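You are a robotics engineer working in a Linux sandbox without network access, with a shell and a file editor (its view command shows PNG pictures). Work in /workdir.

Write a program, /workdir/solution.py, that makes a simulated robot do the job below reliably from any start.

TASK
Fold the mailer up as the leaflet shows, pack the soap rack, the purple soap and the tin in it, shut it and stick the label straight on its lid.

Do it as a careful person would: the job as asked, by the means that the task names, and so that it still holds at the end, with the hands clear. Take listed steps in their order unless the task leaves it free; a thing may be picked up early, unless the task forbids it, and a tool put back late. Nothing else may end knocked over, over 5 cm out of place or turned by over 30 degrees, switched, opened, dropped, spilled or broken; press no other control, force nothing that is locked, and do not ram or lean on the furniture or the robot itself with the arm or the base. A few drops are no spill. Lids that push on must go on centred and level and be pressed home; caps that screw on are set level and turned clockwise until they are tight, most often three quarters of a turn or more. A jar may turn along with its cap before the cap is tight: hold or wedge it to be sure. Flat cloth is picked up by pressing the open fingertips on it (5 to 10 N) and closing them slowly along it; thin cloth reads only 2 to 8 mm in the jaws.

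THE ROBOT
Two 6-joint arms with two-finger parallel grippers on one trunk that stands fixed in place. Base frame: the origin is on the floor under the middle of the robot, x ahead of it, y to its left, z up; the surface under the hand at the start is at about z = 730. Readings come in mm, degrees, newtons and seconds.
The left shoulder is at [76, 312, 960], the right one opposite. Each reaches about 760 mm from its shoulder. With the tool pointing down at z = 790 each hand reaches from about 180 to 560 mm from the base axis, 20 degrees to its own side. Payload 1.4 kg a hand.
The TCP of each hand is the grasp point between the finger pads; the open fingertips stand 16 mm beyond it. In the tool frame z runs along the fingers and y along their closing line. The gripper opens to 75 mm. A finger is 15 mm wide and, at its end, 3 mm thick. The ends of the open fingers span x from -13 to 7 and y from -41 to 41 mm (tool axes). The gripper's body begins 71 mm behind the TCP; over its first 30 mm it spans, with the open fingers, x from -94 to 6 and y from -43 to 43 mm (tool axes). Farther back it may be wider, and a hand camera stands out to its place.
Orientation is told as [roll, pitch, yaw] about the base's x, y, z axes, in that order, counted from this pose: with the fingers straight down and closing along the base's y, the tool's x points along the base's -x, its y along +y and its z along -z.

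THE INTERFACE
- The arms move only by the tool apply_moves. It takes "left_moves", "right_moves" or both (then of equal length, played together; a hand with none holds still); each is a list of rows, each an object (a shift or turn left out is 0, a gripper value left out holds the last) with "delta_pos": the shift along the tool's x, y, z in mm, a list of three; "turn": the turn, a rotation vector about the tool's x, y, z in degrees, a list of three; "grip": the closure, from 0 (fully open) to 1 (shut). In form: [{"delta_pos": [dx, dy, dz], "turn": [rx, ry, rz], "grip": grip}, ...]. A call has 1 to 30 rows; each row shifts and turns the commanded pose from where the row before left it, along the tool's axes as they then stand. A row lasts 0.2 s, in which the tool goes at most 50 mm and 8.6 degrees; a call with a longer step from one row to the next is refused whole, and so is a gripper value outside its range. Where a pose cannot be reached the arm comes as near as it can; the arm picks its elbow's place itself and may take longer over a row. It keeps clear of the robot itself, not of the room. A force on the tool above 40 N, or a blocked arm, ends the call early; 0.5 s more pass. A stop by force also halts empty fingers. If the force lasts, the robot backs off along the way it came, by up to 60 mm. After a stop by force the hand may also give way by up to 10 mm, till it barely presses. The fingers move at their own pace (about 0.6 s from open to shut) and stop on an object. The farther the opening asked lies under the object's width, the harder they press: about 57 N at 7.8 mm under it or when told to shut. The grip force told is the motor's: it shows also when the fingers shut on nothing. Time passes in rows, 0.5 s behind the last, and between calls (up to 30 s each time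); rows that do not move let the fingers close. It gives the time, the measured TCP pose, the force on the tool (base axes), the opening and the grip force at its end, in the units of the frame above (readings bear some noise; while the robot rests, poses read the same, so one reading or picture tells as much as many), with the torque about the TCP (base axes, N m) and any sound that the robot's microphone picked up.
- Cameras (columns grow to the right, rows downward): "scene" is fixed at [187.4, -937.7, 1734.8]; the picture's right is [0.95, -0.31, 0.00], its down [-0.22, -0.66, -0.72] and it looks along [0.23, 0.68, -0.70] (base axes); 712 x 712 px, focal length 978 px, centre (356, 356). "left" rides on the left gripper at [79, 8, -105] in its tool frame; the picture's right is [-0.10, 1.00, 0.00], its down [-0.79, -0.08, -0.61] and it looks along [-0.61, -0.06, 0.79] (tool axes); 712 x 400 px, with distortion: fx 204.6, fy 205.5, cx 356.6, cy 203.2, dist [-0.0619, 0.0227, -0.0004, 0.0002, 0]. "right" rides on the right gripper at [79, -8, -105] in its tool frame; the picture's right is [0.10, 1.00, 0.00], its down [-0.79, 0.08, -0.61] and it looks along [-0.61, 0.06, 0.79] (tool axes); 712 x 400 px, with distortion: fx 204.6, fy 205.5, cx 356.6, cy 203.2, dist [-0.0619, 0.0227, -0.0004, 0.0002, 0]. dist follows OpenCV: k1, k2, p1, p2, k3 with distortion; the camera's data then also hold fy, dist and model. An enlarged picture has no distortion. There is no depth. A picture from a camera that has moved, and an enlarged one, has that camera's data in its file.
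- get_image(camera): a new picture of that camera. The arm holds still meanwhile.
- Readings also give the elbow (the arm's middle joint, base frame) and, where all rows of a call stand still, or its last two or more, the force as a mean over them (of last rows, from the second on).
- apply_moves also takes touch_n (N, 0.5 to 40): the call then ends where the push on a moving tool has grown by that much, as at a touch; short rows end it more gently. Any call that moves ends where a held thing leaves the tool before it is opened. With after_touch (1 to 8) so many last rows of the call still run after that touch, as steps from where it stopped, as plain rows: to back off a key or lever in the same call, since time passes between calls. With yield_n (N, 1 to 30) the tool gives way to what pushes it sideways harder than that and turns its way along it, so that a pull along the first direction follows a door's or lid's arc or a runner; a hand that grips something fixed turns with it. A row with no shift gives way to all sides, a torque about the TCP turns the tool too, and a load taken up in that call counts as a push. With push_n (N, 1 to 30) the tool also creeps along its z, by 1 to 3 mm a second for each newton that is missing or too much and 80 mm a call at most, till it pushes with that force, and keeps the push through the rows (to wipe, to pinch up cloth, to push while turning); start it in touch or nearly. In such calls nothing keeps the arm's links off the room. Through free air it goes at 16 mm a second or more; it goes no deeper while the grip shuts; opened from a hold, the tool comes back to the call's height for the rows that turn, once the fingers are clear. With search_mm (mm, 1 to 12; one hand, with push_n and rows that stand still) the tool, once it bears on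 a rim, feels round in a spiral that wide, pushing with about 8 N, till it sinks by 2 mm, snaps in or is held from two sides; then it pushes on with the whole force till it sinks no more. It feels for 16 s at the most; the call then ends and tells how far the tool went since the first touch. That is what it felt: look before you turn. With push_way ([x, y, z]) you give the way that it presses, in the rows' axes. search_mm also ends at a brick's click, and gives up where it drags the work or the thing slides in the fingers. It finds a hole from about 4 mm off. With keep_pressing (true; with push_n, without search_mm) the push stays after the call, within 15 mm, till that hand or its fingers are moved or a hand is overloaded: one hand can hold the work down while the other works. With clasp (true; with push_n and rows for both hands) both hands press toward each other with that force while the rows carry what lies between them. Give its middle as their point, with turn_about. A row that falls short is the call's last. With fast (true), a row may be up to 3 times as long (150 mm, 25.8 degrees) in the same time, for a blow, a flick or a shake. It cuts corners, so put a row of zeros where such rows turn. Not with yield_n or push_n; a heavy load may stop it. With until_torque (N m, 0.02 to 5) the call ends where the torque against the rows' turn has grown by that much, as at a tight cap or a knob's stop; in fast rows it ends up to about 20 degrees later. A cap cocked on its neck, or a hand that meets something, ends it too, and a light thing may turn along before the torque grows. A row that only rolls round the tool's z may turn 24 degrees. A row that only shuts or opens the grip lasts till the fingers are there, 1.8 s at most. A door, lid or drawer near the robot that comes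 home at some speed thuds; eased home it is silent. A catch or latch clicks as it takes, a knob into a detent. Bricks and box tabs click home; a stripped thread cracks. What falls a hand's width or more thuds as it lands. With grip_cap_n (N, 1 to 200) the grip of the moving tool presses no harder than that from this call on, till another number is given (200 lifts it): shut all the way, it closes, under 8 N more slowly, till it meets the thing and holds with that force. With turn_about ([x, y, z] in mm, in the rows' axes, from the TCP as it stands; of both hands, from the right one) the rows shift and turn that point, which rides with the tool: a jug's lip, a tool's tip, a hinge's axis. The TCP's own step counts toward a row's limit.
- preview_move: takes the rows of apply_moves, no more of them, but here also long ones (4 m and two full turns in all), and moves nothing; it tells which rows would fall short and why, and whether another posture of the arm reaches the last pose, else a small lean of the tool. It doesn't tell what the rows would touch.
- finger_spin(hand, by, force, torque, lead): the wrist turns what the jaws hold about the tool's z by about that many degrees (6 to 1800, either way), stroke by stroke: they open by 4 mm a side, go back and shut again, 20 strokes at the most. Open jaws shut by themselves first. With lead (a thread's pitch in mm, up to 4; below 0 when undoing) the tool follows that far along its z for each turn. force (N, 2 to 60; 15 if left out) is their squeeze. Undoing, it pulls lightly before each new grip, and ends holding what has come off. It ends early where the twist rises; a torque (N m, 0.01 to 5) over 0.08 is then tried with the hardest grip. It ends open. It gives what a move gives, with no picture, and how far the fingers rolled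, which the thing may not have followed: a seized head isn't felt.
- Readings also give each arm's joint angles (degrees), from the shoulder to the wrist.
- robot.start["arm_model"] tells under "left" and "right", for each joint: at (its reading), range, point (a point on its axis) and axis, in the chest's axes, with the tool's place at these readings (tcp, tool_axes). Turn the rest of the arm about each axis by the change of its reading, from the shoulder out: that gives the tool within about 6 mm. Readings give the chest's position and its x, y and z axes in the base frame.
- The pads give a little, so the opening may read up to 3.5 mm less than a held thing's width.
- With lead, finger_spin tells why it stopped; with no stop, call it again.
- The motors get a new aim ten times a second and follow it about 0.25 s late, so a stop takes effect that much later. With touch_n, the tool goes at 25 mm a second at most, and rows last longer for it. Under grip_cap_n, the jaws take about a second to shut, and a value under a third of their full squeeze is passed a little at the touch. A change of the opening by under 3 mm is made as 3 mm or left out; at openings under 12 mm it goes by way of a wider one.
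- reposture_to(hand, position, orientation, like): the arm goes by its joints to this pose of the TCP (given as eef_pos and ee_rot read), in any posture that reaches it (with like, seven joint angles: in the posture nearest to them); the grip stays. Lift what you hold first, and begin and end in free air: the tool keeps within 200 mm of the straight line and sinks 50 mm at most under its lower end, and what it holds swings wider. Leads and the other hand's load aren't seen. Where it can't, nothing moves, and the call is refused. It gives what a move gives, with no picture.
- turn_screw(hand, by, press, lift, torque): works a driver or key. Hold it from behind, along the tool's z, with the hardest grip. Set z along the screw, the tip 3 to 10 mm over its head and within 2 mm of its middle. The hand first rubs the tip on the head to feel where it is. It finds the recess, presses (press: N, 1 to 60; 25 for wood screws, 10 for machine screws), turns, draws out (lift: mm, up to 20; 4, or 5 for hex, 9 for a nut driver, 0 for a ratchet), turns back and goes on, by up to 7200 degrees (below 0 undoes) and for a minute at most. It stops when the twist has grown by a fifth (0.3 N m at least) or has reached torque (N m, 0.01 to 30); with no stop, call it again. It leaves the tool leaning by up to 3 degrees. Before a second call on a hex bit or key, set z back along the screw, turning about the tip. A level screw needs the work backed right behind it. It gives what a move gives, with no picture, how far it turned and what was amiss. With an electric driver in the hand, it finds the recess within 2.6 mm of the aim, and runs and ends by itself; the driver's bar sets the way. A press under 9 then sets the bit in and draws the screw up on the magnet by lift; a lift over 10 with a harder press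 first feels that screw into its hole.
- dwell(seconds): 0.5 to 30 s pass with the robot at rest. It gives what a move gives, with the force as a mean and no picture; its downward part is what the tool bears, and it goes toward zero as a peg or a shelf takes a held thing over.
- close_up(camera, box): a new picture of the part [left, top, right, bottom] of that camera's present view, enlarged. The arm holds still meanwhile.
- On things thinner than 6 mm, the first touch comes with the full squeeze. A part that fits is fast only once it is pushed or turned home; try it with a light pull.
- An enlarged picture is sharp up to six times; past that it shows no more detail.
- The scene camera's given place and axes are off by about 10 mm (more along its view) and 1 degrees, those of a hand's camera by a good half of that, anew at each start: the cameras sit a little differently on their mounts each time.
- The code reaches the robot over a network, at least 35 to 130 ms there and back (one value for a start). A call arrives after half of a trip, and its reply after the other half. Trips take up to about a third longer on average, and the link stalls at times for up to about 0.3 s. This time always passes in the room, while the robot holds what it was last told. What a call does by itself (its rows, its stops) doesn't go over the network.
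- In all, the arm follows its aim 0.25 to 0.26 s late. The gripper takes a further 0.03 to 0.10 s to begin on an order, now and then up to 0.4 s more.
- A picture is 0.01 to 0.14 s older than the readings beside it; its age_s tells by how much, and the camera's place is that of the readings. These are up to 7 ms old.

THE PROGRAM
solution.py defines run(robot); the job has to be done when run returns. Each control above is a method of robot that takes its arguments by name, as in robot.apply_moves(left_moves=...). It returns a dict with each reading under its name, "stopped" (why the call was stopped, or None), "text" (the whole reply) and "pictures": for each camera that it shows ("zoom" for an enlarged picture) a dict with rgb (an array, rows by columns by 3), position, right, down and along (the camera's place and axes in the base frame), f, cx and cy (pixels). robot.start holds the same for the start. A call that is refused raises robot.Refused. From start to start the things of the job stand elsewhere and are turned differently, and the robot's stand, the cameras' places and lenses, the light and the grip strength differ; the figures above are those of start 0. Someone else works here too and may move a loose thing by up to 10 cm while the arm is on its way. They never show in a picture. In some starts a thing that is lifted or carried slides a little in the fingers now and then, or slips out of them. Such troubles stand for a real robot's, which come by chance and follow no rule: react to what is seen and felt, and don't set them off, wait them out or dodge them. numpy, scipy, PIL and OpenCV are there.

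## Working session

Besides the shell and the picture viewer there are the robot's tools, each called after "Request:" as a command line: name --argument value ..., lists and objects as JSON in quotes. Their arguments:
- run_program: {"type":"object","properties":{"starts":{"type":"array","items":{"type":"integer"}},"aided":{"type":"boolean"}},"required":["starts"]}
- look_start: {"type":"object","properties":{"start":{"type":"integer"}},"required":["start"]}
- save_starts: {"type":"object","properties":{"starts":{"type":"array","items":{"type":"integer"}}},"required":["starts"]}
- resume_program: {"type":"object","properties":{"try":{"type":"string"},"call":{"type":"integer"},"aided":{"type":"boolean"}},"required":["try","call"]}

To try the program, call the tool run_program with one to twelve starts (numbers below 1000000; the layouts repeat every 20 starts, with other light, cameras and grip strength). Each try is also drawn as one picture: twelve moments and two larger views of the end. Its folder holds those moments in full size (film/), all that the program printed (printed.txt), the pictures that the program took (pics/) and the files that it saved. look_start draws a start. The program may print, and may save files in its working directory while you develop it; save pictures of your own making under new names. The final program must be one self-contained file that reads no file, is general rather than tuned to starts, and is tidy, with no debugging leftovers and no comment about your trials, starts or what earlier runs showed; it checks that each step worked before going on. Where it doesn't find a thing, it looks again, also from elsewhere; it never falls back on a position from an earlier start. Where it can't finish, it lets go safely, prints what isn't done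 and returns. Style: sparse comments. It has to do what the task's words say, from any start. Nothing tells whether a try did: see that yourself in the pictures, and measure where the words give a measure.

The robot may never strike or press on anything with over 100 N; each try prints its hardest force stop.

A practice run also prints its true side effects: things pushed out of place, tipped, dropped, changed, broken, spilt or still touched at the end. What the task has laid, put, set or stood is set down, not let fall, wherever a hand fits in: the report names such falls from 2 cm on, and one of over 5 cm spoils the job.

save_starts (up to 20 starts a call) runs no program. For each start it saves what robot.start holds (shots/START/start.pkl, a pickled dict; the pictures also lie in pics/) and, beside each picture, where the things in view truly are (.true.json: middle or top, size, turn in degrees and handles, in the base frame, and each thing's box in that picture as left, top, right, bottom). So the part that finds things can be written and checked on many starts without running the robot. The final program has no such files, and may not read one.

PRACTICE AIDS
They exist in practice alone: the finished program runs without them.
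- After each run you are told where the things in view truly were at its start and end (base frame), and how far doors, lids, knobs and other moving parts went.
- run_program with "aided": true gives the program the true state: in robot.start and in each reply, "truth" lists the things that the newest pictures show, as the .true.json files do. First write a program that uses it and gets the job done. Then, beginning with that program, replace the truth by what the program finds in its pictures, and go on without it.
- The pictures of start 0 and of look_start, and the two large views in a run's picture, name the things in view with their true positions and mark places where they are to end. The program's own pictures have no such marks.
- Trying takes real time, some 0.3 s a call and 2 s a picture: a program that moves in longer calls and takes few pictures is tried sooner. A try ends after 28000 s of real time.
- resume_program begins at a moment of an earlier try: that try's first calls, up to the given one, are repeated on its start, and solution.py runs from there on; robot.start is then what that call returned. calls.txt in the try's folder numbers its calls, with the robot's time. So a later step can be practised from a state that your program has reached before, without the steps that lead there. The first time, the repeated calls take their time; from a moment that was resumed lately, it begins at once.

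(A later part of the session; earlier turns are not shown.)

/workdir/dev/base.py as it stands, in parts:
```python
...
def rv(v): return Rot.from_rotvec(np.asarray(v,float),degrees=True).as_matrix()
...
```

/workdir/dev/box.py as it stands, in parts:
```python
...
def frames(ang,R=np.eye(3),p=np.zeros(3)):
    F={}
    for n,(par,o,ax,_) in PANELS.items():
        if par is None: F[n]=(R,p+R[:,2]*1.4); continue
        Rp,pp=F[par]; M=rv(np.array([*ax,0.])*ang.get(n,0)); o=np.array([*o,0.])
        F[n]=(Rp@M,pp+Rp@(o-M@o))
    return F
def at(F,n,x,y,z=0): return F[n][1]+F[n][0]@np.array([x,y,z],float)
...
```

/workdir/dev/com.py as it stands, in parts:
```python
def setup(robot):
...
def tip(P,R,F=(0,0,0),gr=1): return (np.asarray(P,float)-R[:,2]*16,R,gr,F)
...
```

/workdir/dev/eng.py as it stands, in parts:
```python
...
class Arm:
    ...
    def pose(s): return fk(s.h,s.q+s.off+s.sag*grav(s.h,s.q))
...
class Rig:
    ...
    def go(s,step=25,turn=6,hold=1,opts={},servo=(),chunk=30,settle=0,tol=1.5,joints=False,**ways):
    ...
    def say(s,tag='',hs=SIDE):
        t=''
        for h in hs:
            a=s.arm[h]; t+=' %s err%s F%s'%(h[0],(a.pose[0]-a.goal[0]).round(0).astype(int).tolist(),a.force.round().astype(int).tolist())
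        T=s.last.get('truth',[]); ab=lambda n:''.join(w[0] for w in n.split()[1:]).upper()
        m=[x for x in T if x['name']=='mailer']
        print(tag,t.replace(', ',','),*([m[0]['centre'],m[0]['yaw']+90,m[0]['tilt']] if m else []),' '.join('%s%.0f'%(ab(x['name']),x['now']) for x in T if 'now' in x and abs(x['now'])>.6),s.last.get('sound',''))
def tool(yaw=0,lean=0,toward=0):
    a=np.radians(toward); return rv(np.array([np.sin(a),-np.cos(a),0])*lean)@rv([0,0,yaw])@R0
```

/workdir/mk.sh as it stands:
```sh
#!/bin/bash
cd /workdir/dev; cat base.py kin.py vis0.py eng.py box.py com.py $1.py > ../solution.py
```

Request:
resume_program --try "026_start1" --call 237 --aided true

```text
start 1: the program ran to its end; ended at 637 s after 40 calls; force stops 0; side effects: sp box front is still touched; picture: runs/027_start1/film.png
truly, at the start (base frame, mm): mailer middle [452.0, -55.0, 731.0], turned -89.0 degrees; soap rack middle [564.0, 272.0, 750.0], turned -83.0 degrees; mailer inside top [456.0, -55.0, 733.0], turned -89.0 degrees; purple soap middle [397.0, 243.0, 750.0], turned -76.0 degrees; tin middle [480.0, 258.0, 750.0], turned -90.0 degrees; label middle [453.0, -390.0, 806.0], turned -90.0 degrees; mailer right front ear middle [375.0, -157.0, 731.0], turned to -0.0 degrees (shut 90.0, open 0.0); mailer front wall middle [372.0, -57.0, 731.0], turned to -0.0 degrees (shut 90.0, open 0.0); mailer right outer wall middle [454.0, -173.0, 731.0], turned to -0.0 degrees (shut 90.0, open 0.0); mailer right wall top middle [455.0, -211.0, 731.0], turned to -0.0 degrees (shut 90.0, open 0.0); mailer left front ear middle [371.0, 43.0, 731.0], turned to -0.0 degrees (shut 90.0, open 0.0); mailer right inner wall middle [456.0, -248.0,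 731.0], turned to -0.0 degrees (shut 90.0, open 0.0); mailer right back ear middle [532.0, -154.0, 731.0], turned to 0.0 degrees (shut 90.0, open 0.0); mailer back wall middle [532.0, -54.0, 731.0], turned to -0.0 degrees (shut 90.0, open 0.0); mailer left outer wall middle [449.0, 63.0, 731.0], turned to -0.0 degrees (shut 90.0, open 0.0); mailer left wall top middle [449.0, 100.0, 731.0], turned to 0.0 degrees (shut 90.0, open 0.0)
truly, at the end (base frame, mm): mailer middle [406.0, -69.0, 732.0], turned -89.0 degrees; soap rack middle [564.0, 273.0, 750.0], turned -83.0 degrees; mailer inside top [410.0, -69.0, 733.0], turned -89.0 degrees; purple soap middle [397.0, 244.0, 750.0], turned -76.0 degrees; tin middle [480.0, 258.0, 750.0], turned -90.0 degrees; label middle [453.0, -390.0, 806.0], turned -90.0 degrees; mailer right front ear middle [360.0, -169.0, 764.0], turned to -1.4 degrees (shut 90.0, open 0.0); mailer front wall middle [358.0, -70.0, 766.0], turned to 86.1 degrees (shut 90.0, open 0.0); mailer left back ear middle [454.0, 32.0, 764.0], turned to 0.9 degrees (shut 90.0, open 0.0); mailer left wall top middle [404.0, 87.0, 732.0], turned to 0.1 degrees (shut 90.0, open 0.0); mailer left lid wing middle [465.0, 29.0, 842.0], turned to 1.9 degrees (shut 90.0, open 0.0); mailer left inner wall middle [403.0, 124.0, 732.0], turned to 0.0 degrees (shut 90.0, open 0.0); mailer left outer wall middle [404.0, 49.0, 732.0], turned to 0.0 degrees (shut 90.0, open 0.0); mailer right outer wall middle [408.0, -187.0, 732.0], turned to 0.6 degrees (shut 90.0, open 0.0); mailer left front ear middle [377.0, 13.0, 766.0], turned to 83.0 degrees (shut 90.0, open 0.0); mailer right back ear middle [458.0, -168.0, 764.0], turned to -1.1 degrees (shut 90.0, open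 0.0)
truly, parts that move: mailer right front ear turns from 90 (shut) to 0 (open) degrees: -0 at the start, -1.5 to -0 on the way, -1.4 at the end; mailer front wall turns from 90 (shut) to 0 (open) degrees: -0 at the start, -0 to 113.9 on the way, 86.1 at the end; mailer right outer wall turns from 90 (shut) to 0 (open) degrees: -0 at the start, -0 to 1.2 on the way, 0.6 at the end; mailer right wall top turns from 90 (shut) to 0 (open) degrees: -0 at the start, -0 to 0.5 on the way, 0.5 at the end; mailer left front ear turns from 90 (shut) to 0 (open) degrees: -0 at the start, -1.4 to 142.5 on the way, 83 at the end; mailer right inner wall turns from 90 (shut) to 0 (open) degrees: -0 at the start, -0 to 0.5 on the way, 0.5 at the end; mailer right back ear turns from 90 (shut) to 0 (open) degrees: 0 at the start, -1.1 to 1.3 on the way, -1.1 at the end; mailer back wall turns from 90 (shut) to 0 (open) degrees: -0 at the start, -0 to 142.9 on the way, 114.6 at the end
down  [399.0, -70.0, 731.0] 0.0 0 FW83 LFE-1 BW76 RFE-2 LBE-1 L-3 RBE-1 
held  l err[3,0,2] F[0,-2,-4] r err[6,-2,-2] F[-2,2,11] [408.0, -67.0, 732.0] 0.0 0 RFE-2 FW86 RBE-1 BW76 RLW1 L-3 LFE-1 
LFE60  l err[2,1,-1] F[0,0,2] r err[6,-3,-2] F[-1,1,11] [411.0, -70.0, 732.0] -1.0 0 LFE55 RFE-2 FW86 LBE-1 RBE-1 BW76 
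UNREACH left [390.  24. 777.] [ 21.  45. 120.  -7.  45. 119.] -1.2
UNREACH left [390.  24. 777.] [ 21.  45. 120.  -7.  46. 121.] -1.2
UNREACH left [390.  24. 777.] [ 21.  45. 120.  -7.  46. 122.] -1.2
LFE100  l err[-2,1,-1] F[-3,3,-1] r err[6,-3,-2] F[0,1,11] [411.0, -69.0, 732.0] -1.0 0 LFE93 RFE-2 FW86 LBE-1 LLW2 RBE-1 
UNREACH left [389.  17. 777.] [ 22.  45. 120.  -8.  46. 125.] -2.6
UNREACH left [382.   4. 777.] [ 25.  45. 122. -11.  47. 131.] -5.5
UNREACH left [382.   4. 777.] [ 25.  45. 122. -10.  47. 131.] -5.5
LFE140  l err[-3,0,1] F[5,0,-3] r err[6,-3,-2] F[-1,0,12] [410.0, -69.0, 732.0] -1.0 0 LFE142 RFE-2 FW86 LBE-1 BW76 RBE-1 LLW2 
UNREACH left [385.   9. 777.] [ 23.  45. 121. -10.  47. 122.] -4.4
rest  [410.0, -69.0, 732.0] -1.0 0 RFE-1 FW86 LFE83 LBE-1 RBE-1 BW75 
LBE60  l err[2,-1,1] F[1,1,3] r err[6,-3,-2] F[0,1,12] [409.0, -69.0, 734.0] 0.0 3 LBE11 RFE-1 FW88 LLW2 LFE83 RLW1 
LBE100  l err[1,0,3] F[7,2,-3] r err[5,-3,-2] F[-1,-1,12] [407.0, -68.0, 733.0] 1.0 1 LBE6 RFE-1 FW87 LLW2 LFE83 RLW1 L-4 BW111 
UNREACH left [436.  10. 781.] [ 22.  51. 107.   5.  44. 118.] -0.5
UNREACH left [440.   4. 780.] [ 23.  52. 105.   4.  45. 120.] -1.3
UNREACH left [440.   4. 780.] [ 23.  52. 105.   3.  45. 122.] -1.3
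LBE140  l err[-2,0,1] F[3,6,7] r err[5,-3,-2] F[0,0,12] [407.0, -69.0, 732.0] 1.0 0 LBE4 RFE-1 FW86 LLW2 LFE83 BW114 RLW1 L-7 RBE-1 
UNREACH left [437.   9. 780.] [ 20.  50. 106.   3.  46. 119.] -0.7
rest  [406.0, -69.0, 732.0] 1.0 0 RFE-1 FW86 LBE1 LLW2 LFE83 RBE-1
```

```bash
cd /workdir; cat > dev/mont.py <<'E'
import sys,cv2,numpy as np
x0,y0,x1,y1=map(int,sys.argv[1].split(',')); k=float(sys.argv[2])
ims=[cv2.resize(cv2.imread(f)[y0:y1,x0:x1],None,fx=k,fy=k,interpolation=cv2.INTER_CUBIC) for f in sys.argv[3:]]
n=min(len(ims),max(1,1250//ims[0].shape[1])); ims+=[ims[0]*0]*(-len(ims)%n)
cv2.imwrite('/workdir/v/m.png',np.vstack([np.hstack(ims[i:i+n]) for i in range(0,len(ims),n)]))
E
ls runs/027_start1/film runs/027_start1/pics; python3 dev/mont.py 230,280,530,580 2 runs/027_start1/pics/*scene.png
```

```text
runs/027_start1/film:
00_515s.png
01_543s.png
02_543s.png
03_573s.png
04_578s.png
05_578s.png
06_612s.png
07_612s.png
08_612s.png
09_634s.png
10_634s.png
11_637s.png

runs/027_start1/pics:
283_scene.json
283_scene.png
307_scene.json
307_scene.png
323_scene.json
323_scene.png
```

View /workdir/v/m.png

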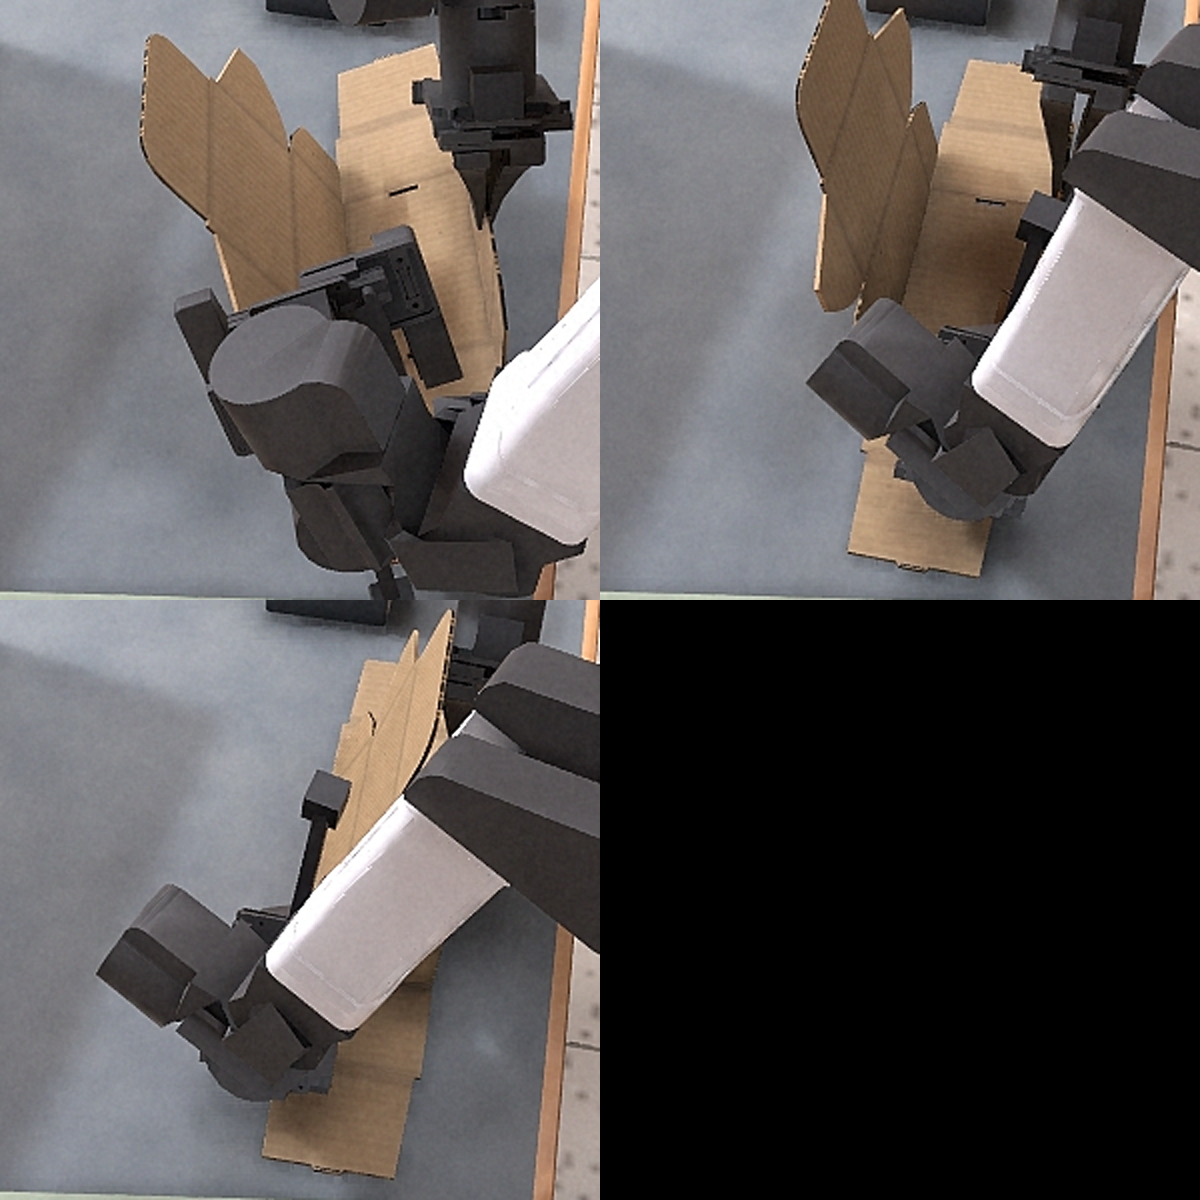

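```bash
cd /workdir
grep -n -A2 get_image runs/027_start1/calls.txt | tail -7
cat > dev/e24.py <<'E'
def wall_pose(Ry,O,s,Y,z,w,lam,mu,X=0):
    """inner fingertip at (Y,z), jaws w apart"""
    R=Ry@rv([0,-mu,0])@tool(0,lam,-90*s); P=O+Ry@[X,s*Y,z]+R[:,1]*s*w/2
    return tip(P,R,gr=1-w/75)
def run(robot):
    g,L,Rr,B=setup(robot); Rr.grip=1; L.grip=1
    Ry,O=pose(g); R0_=Rr.goal; g.go(right=[(*R0_,1,(0,0,-10))])
    T=tool(72,35,-90); Ry,O=pose(g)
    for n,w in (('LBE','BW'),):
        s=1 if n=='LBE' else -1; A={'BW':76}
        def P(e,r=34): F=frames({w:A[w],n:e},Ry,O); return tip(at(F,n,s*(45.5+15),80+r,-4),T)
        g.go(left=[tip(P(-25)[0]+T[:,2]*16+[0,70,40],T)]); g.go(left=[P(-25)])
        for a,b in ((-25,30),(30,60),(60,100),(100,145)):
            g.go(step=8,hold=0,chunk=3,settle=2,servo=['left'],left=[P(e) for e in np.linspace(a,b,int((b-a)/12)+1)[1:]]); g.say(n+str(b),['left'])
        robot.dwell(seconds=4); robot.get_image(camera='scene')
        g.go(step=10,left=[P(120),P(100),P(80),tip(P(80)[0]+T[:,2]*16+[0,50,50],T)]); g.say('rest',[])
    p,R=Rr.goal; piv=B(0,-228,0); M=rv(Ry@[12,0,0]); U=(piv+M@(p-piv),M@R,1)
    W=lambda *a,**k:wall_pose(Ry,O,1,*a,**k)
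    g.go(left=[W(200,150,0,40,0),W(260,130,0,55,0)]); g.go(step=10,right=[U],left=[W(260,60,0,55,0)]); g.say('roll',[])
    g.go(step=10,left=[W(200,48,0,58,0)])
    g.go(step=8,right=[(p,R,1),(p,R,1,(0,0,-10))],left=[W(190,58,0,58,0)]); g.say('on')
    for k in ((165,80,0,58,0),(125,105,0,58,5),(85,112,10,55,10),(60,105,40,48,15),(45,78,49,35,22),(48,60,42,25,25),(53,48,33,15,25),(65,33,20,5,25),(72,28,12,0,25),(80,28,0,0,25)):
        g.go(step=8,turn=4,hold=0,chunk=3,settle=1,servo=['left'],left=[W(*k)]); g.say(k[:2],['left'])
    print(L.width); robot.get_image(camera='scene')
E
./mk.sh e24
```

```text
--
260:260 612.5 s get_image
261-261 615.8 s apply_moves
262-262 617.6 s apply_moves
--
276:276 633.8 s get_image
277-277 637.2 s apply_moves
```

Request:
resume_program --try "027_start1" --call 261 --aided true

```text
start 1: the program ran to its end; ended at 678 s after 51 calls; force stops 0; side effects: sp box front is still touched; sp box left side is still touched; sp box left inner is still touched; picture: runs/028_start1/film.png
truly, at the start (base frame, mm): mailer middle [452.0, -55.0, 731.0], turned -89.0 degrees; soap rack middle [564.0, 272.0, 750.0], turned -83.0 degrees; mailer inside top [456.0, -55.0, 733.0], turned -89.0 degrees; purple soap middle [397.0, 243.0, 750.0], turned -76.0 degrees; tin middle [480.0, 258.0, 750.0], turned -90.0 degrees; label middle [453.0, -390.0, 806.0], turned -90.0 degrees; mailer right front ear middle [375.0, -157.0, 731.0], turned to -0.0 degrees (shut 90.0, open 0.0); mailer front wall middle [372.0, -57.0, 731.0], turned to -0.0 degrees (shut 90.0, open 0.0); mailer right outer wall middle [454.0, -173.0, 731.0], turned to -0.0 degrees (shut 90.0, open 0.0); mailer right wall top middle [455.0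, -211.0, 731.0], turned to -0.0 degrees (shut 90.0, open 0.0); mailer left front ear middle [371.0, 43.0, 731.0], turned to -0.0 degrees (shut 90.0, open 0.0); mailer right inner wall middle [456.0, -248.0, 731.0], turned to -0.0 degrees (shut 90.0, open 0.0); mailer right back ear middle [532.0, -154.0, 731.0], turned to 0.0 degrees (shut 90.0, open 0.0); mailer back wall middle [532.0, -54.0, 731.0], turned to -0.0 degrees (shut 90.0, open 0.0); mailer left outer wall middle [449.0, 63.0, 731.0], turned to -0.0 degrees (shut 90.0, open 0.0); mailer left wall top middle [449.0, 100.0, 731.0], turned to 0.0 degrees (shut 90.0, open 0.0)
truly, at the end (base frame, mm): mailer middle [409.0, -70.0, 731.0], turned -91.0 degrees; soap rack middle [564.0, 273.0, 750.0], turned -83.0 degrees; mailer inside top [413.0, -70.0, 733.0], turned -91.0 degrees; purple soap middle [397.0, 244.0, 750.0], turned -76.0 degrees; tin middle [480.0, 258.0, 750.0], turned -90.0 degrees; label middle [453.0, -390.0, 806.0], turned -90.0 degrees; mailer left wall top middle [410.0, 11.0, 800.0], turned to 99.0 degrees (shut 90.0, open 0.0); mailer left inner wall middle [410.0, -4.0, 768.0], turned to 62.3 degrees (shut 90.0, open 0.0); mailer left outer wall middle [410.0, 14.0, 766.0], turned to 89.6 degrees (shut 90.0, open 0.0); mailer left front ear middle [382.0, 11.0, 765.0], turned to 89.3 degrees (shut 90.0, open 0.0); mailer left back ear middle [450.0, 10.0, 769.0], turned to 89.2 degrees (shut 90.0, open 0.0); mailer right front ear middle [360.0, -169.0, 764.0], turned to -1.4 degrees (shut 90.0, open 0.0); mailer front wall middle [361.0, -69.0, 765.0], turned to 86.3 degrees (shut 90.0, open 0.0); mailer right outer wall middle [407.0, -188.0, 732.0], turned to 1.2 degrees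 (shut 90.0, open 0.0); mailer back wall middle [468.0, -71.0, 763.0], turned to 67.3 degrees (shut 90.0, open 0.0); mailer left lid wing middle [501.0, 26.0, 834.0], turned to 1.8 degrees (shut 90.0, open 0.0)
truly, parts that move: mailer right front ear turns from 90 (shut) to 0 (open) degrees: -0 at the start, -1.5 to -0 on the way, -1.4 at the end; mailer front wall turns from 90 (shut) to 0 (open) degrees: -0 at the start, -0 to 88.1 on the way, 86.3 at the end; mailer right outer wall turns from 90 (shut) to 0 (open) degrees: -0 at the start, -0 to 3 on the way, 1.2 at the end; mailer right wall top turns from 90 (shut) to 0 (open) degrees: -0 at the start, -0 to 2.7 on the way, 1.2 at the end; mailer left front ear turns from 90 (shut) to 0 (open) degrees: -0 at the start, -1.3 to 142.5 on the way, 89.3 at the end; mailer right inner wall turns from 90 (shut) to 0 (open) degrees: -0 at the start, -0 to 0.5 on the way, 0.5 at the end; mailer right back ear turns from 90 (shut) to 0 (open) degrees: 0 at the start, -1.1 to 0 on the way, -1.1 at the end; mailer back wall turns from 90 (shut) to 0 (open) degrees: -0 at the start, -0 to 88.5 on the way, 67.3 at the end
LBE30  l err[1,2,-1] F[4,3,-2] [409.0, -69.0, 732.0] -1.0 1 LBE14 RFE-1 FW87 LFE83 LLW2 RBE-1 
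LBE60  l err[-1,-1,0] F[-5,2,1] [409.0, -69.0, 733.0] -1.0 1 LBE53 RFE-1 FW87 LFE83 LLW2 RBE-1 
LBE100  l err[0,2,-1] F[0,5,-3] [411.0, -70.0, 733.0] -2.0 2 LBE94 LFE83 RFE-1 FW88 LLW2 BW85 
LBE145  l err[0,-1,1] F[5,-2,-2] [412.0, -72.0, 731.0] -3.0 0 LBE134 RFE-1 LFE83 FW86 BW67 LLW2 L-3 
rest  [412.0, -72.0, 732.0] -3.0 0 RFE-1 FW86 LBE78 LFE83 LLW2 RBE-1 
roll  [408.0, -77.0, 766.0] -1.0 14 RFE-1 FW77 ROW3 RWT3 RBE-1 BW67 LFE83 
on  l err[2,1,0] F[6,2,-4] r err[-2,-1,-2] F[3,0,15] [409.0, -69.0, 732.0] -1.0 0 LIW7 RFE-1 FW86 LWT8 LOW23 RBE-1 BW67 RWT1 LBE78 
(165, 80)  l err[1,0,1] F[7,3,-3] [409.0, -70.0, 732.0] -1.0 0 LIW8 RFE-1 FW86 LWT9 LOW39 LBE78 LFE83 RBE-1 LLW2 
(125, 105)  l err[0,0,0] F[-2,2,-3] [409.0, -70.0, 732.0] -1.0 0 LIW6 RFE-1 LWT7 FW86 LOW64 LLW2 LBE78 LFE85 RBE-1 
(85, 112)  l err[0,-1,1] F[7,0,-2] [409.0, -70.0, 732.0] -1.0 0 LIW6 LWT7 RFE-1 FW86 LOW85 LLW2 LBE87 LFE89 RBE-1 
(60, 105)  l err[0,-2,3] F[-4,4,4] [409.0, -70.0, 731.0] -1.0 0 LIW13 LWT21 RFE-1 FW86 LOW90 LBE90 LFE90 LLW2 RBE-1 
(45, 78)  l err[3,0,-4] F[2,0,4] [409.0, -70.0, 732.0] -1.0 0 LWT80 LIW12 LOW88 LBE88 RFE-1 LFE89 FW86 LLW2 BW67 
(48, 60)  l err[1,-1,0] F[6,-4,-1] [409.0, -70.0, 732.0] -1.0 0 LWT98 LIW18 LOW88 LFE89 LBE89 RFE-1 FW86 BW67 LLW2 
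(53, 48)  l err[2,1,0] F[-5,4,3] [409.0, -70.0, 731.0] -1.0 0 LWT98 LIW41 LOW89 LFE89 LBE89 RFE-1 FW86 BW67 LLW2 
(65, 33)  l err[3,-2,8] F[-5,6,9] [409.0, -70.0, 731.0] -1.0 0 LWT100 LOW90 LIW60 LFE90 LBE90 RFE-1 FW86 ROW1 BW67 LLW2 
(72, 28)  l err[3,-5,11] F[-1,4,20] [409.0, -70.0, 731.0] -1.0 0 LWT100 LIW61 LOW90 LFE89 LBE89 RFE-1 FW86 ROW1 BW67 LLW2 
(80, 28)  l err[4,-5,11] F[-2,1,23] [409.0, -70.0, 731.0] -1.0 0 LWT99 LIW62 LOW90 LFE89 LBE89 RFE-1 FW86 ROW1 BW67 LLW2 
18.6
```

```bash
cd /workdir
sed -i "s/print(tag,t.replace/print('%.0f'%s.last['clock'],tag,t.replace/" dev/eng.py
tail -22 runs/028_start1/calls.txt | tr '\n' ';' | sed 's/ s apply_moves//g'; python3 dev/mont.py 260,300,500,540 2.5 runs/028_start1/film/1[01]*.png
```

```text
291 658.0;292 659.2;293 660.3;294 661.1;295 662.2;296 663.2;297 664.3;298 665.1;299 666.2;300 667.0;301 667.8;302 668.9;303 669.7;304 671.3;305 672.1;306 673.3;307 674.1;308 675.5;309 676.3;310 677.0;311 677.8;312 677.8 s get_image;
```

View /workdir/v/m.png

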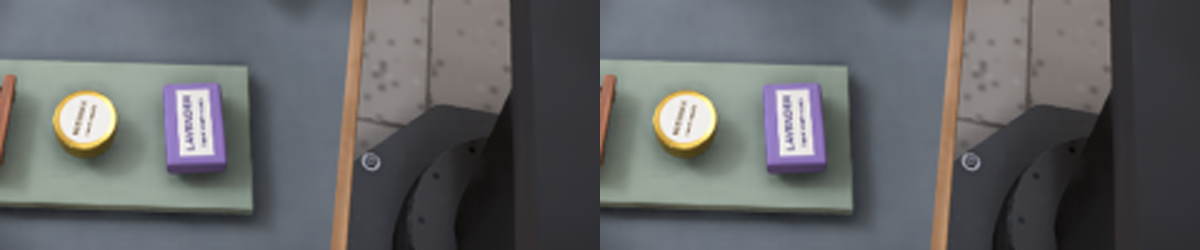

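```bash
cd /workdir; ls dev runs | head -120; cat mk.sh
```

```text
dev:
base.py
box.py
cal.pkl
col.py
com.py
e1.py
e10.py
e11.py
e12.py
e13.py
e14.py
e15.py
e16.py
e17.py
e18.py
e19.py
e2.py
e20.py
e21.py
e22.py
e23.py
e24.py
e3.py
e4.py
e5.py
e6.py
e7.py
e8.py
e9.py
eng.py
geo.py
kin.py
ld.py
mont.py
poses.npy
rect.py
t.py
vis0.py

runs:
002_start0
003_start1
004_start1
004_start12
004_start19
005_start1
006_start1
007_start1
008_start1
009_start1
010_start1
011_start1
012_start1
013_start1
014_start1
015_start1
016_start1
017_start1
018_start1
019_start1
020_start1
021_start1
022_start1
023_start1
024_start1
025_start1
026_start1
027_start1
028_start1
#!/bin/bash
cd /workdir/dev; cat base.py kin.py vis0.py eng.py box.py com.py $1.py > ../solution.py
```

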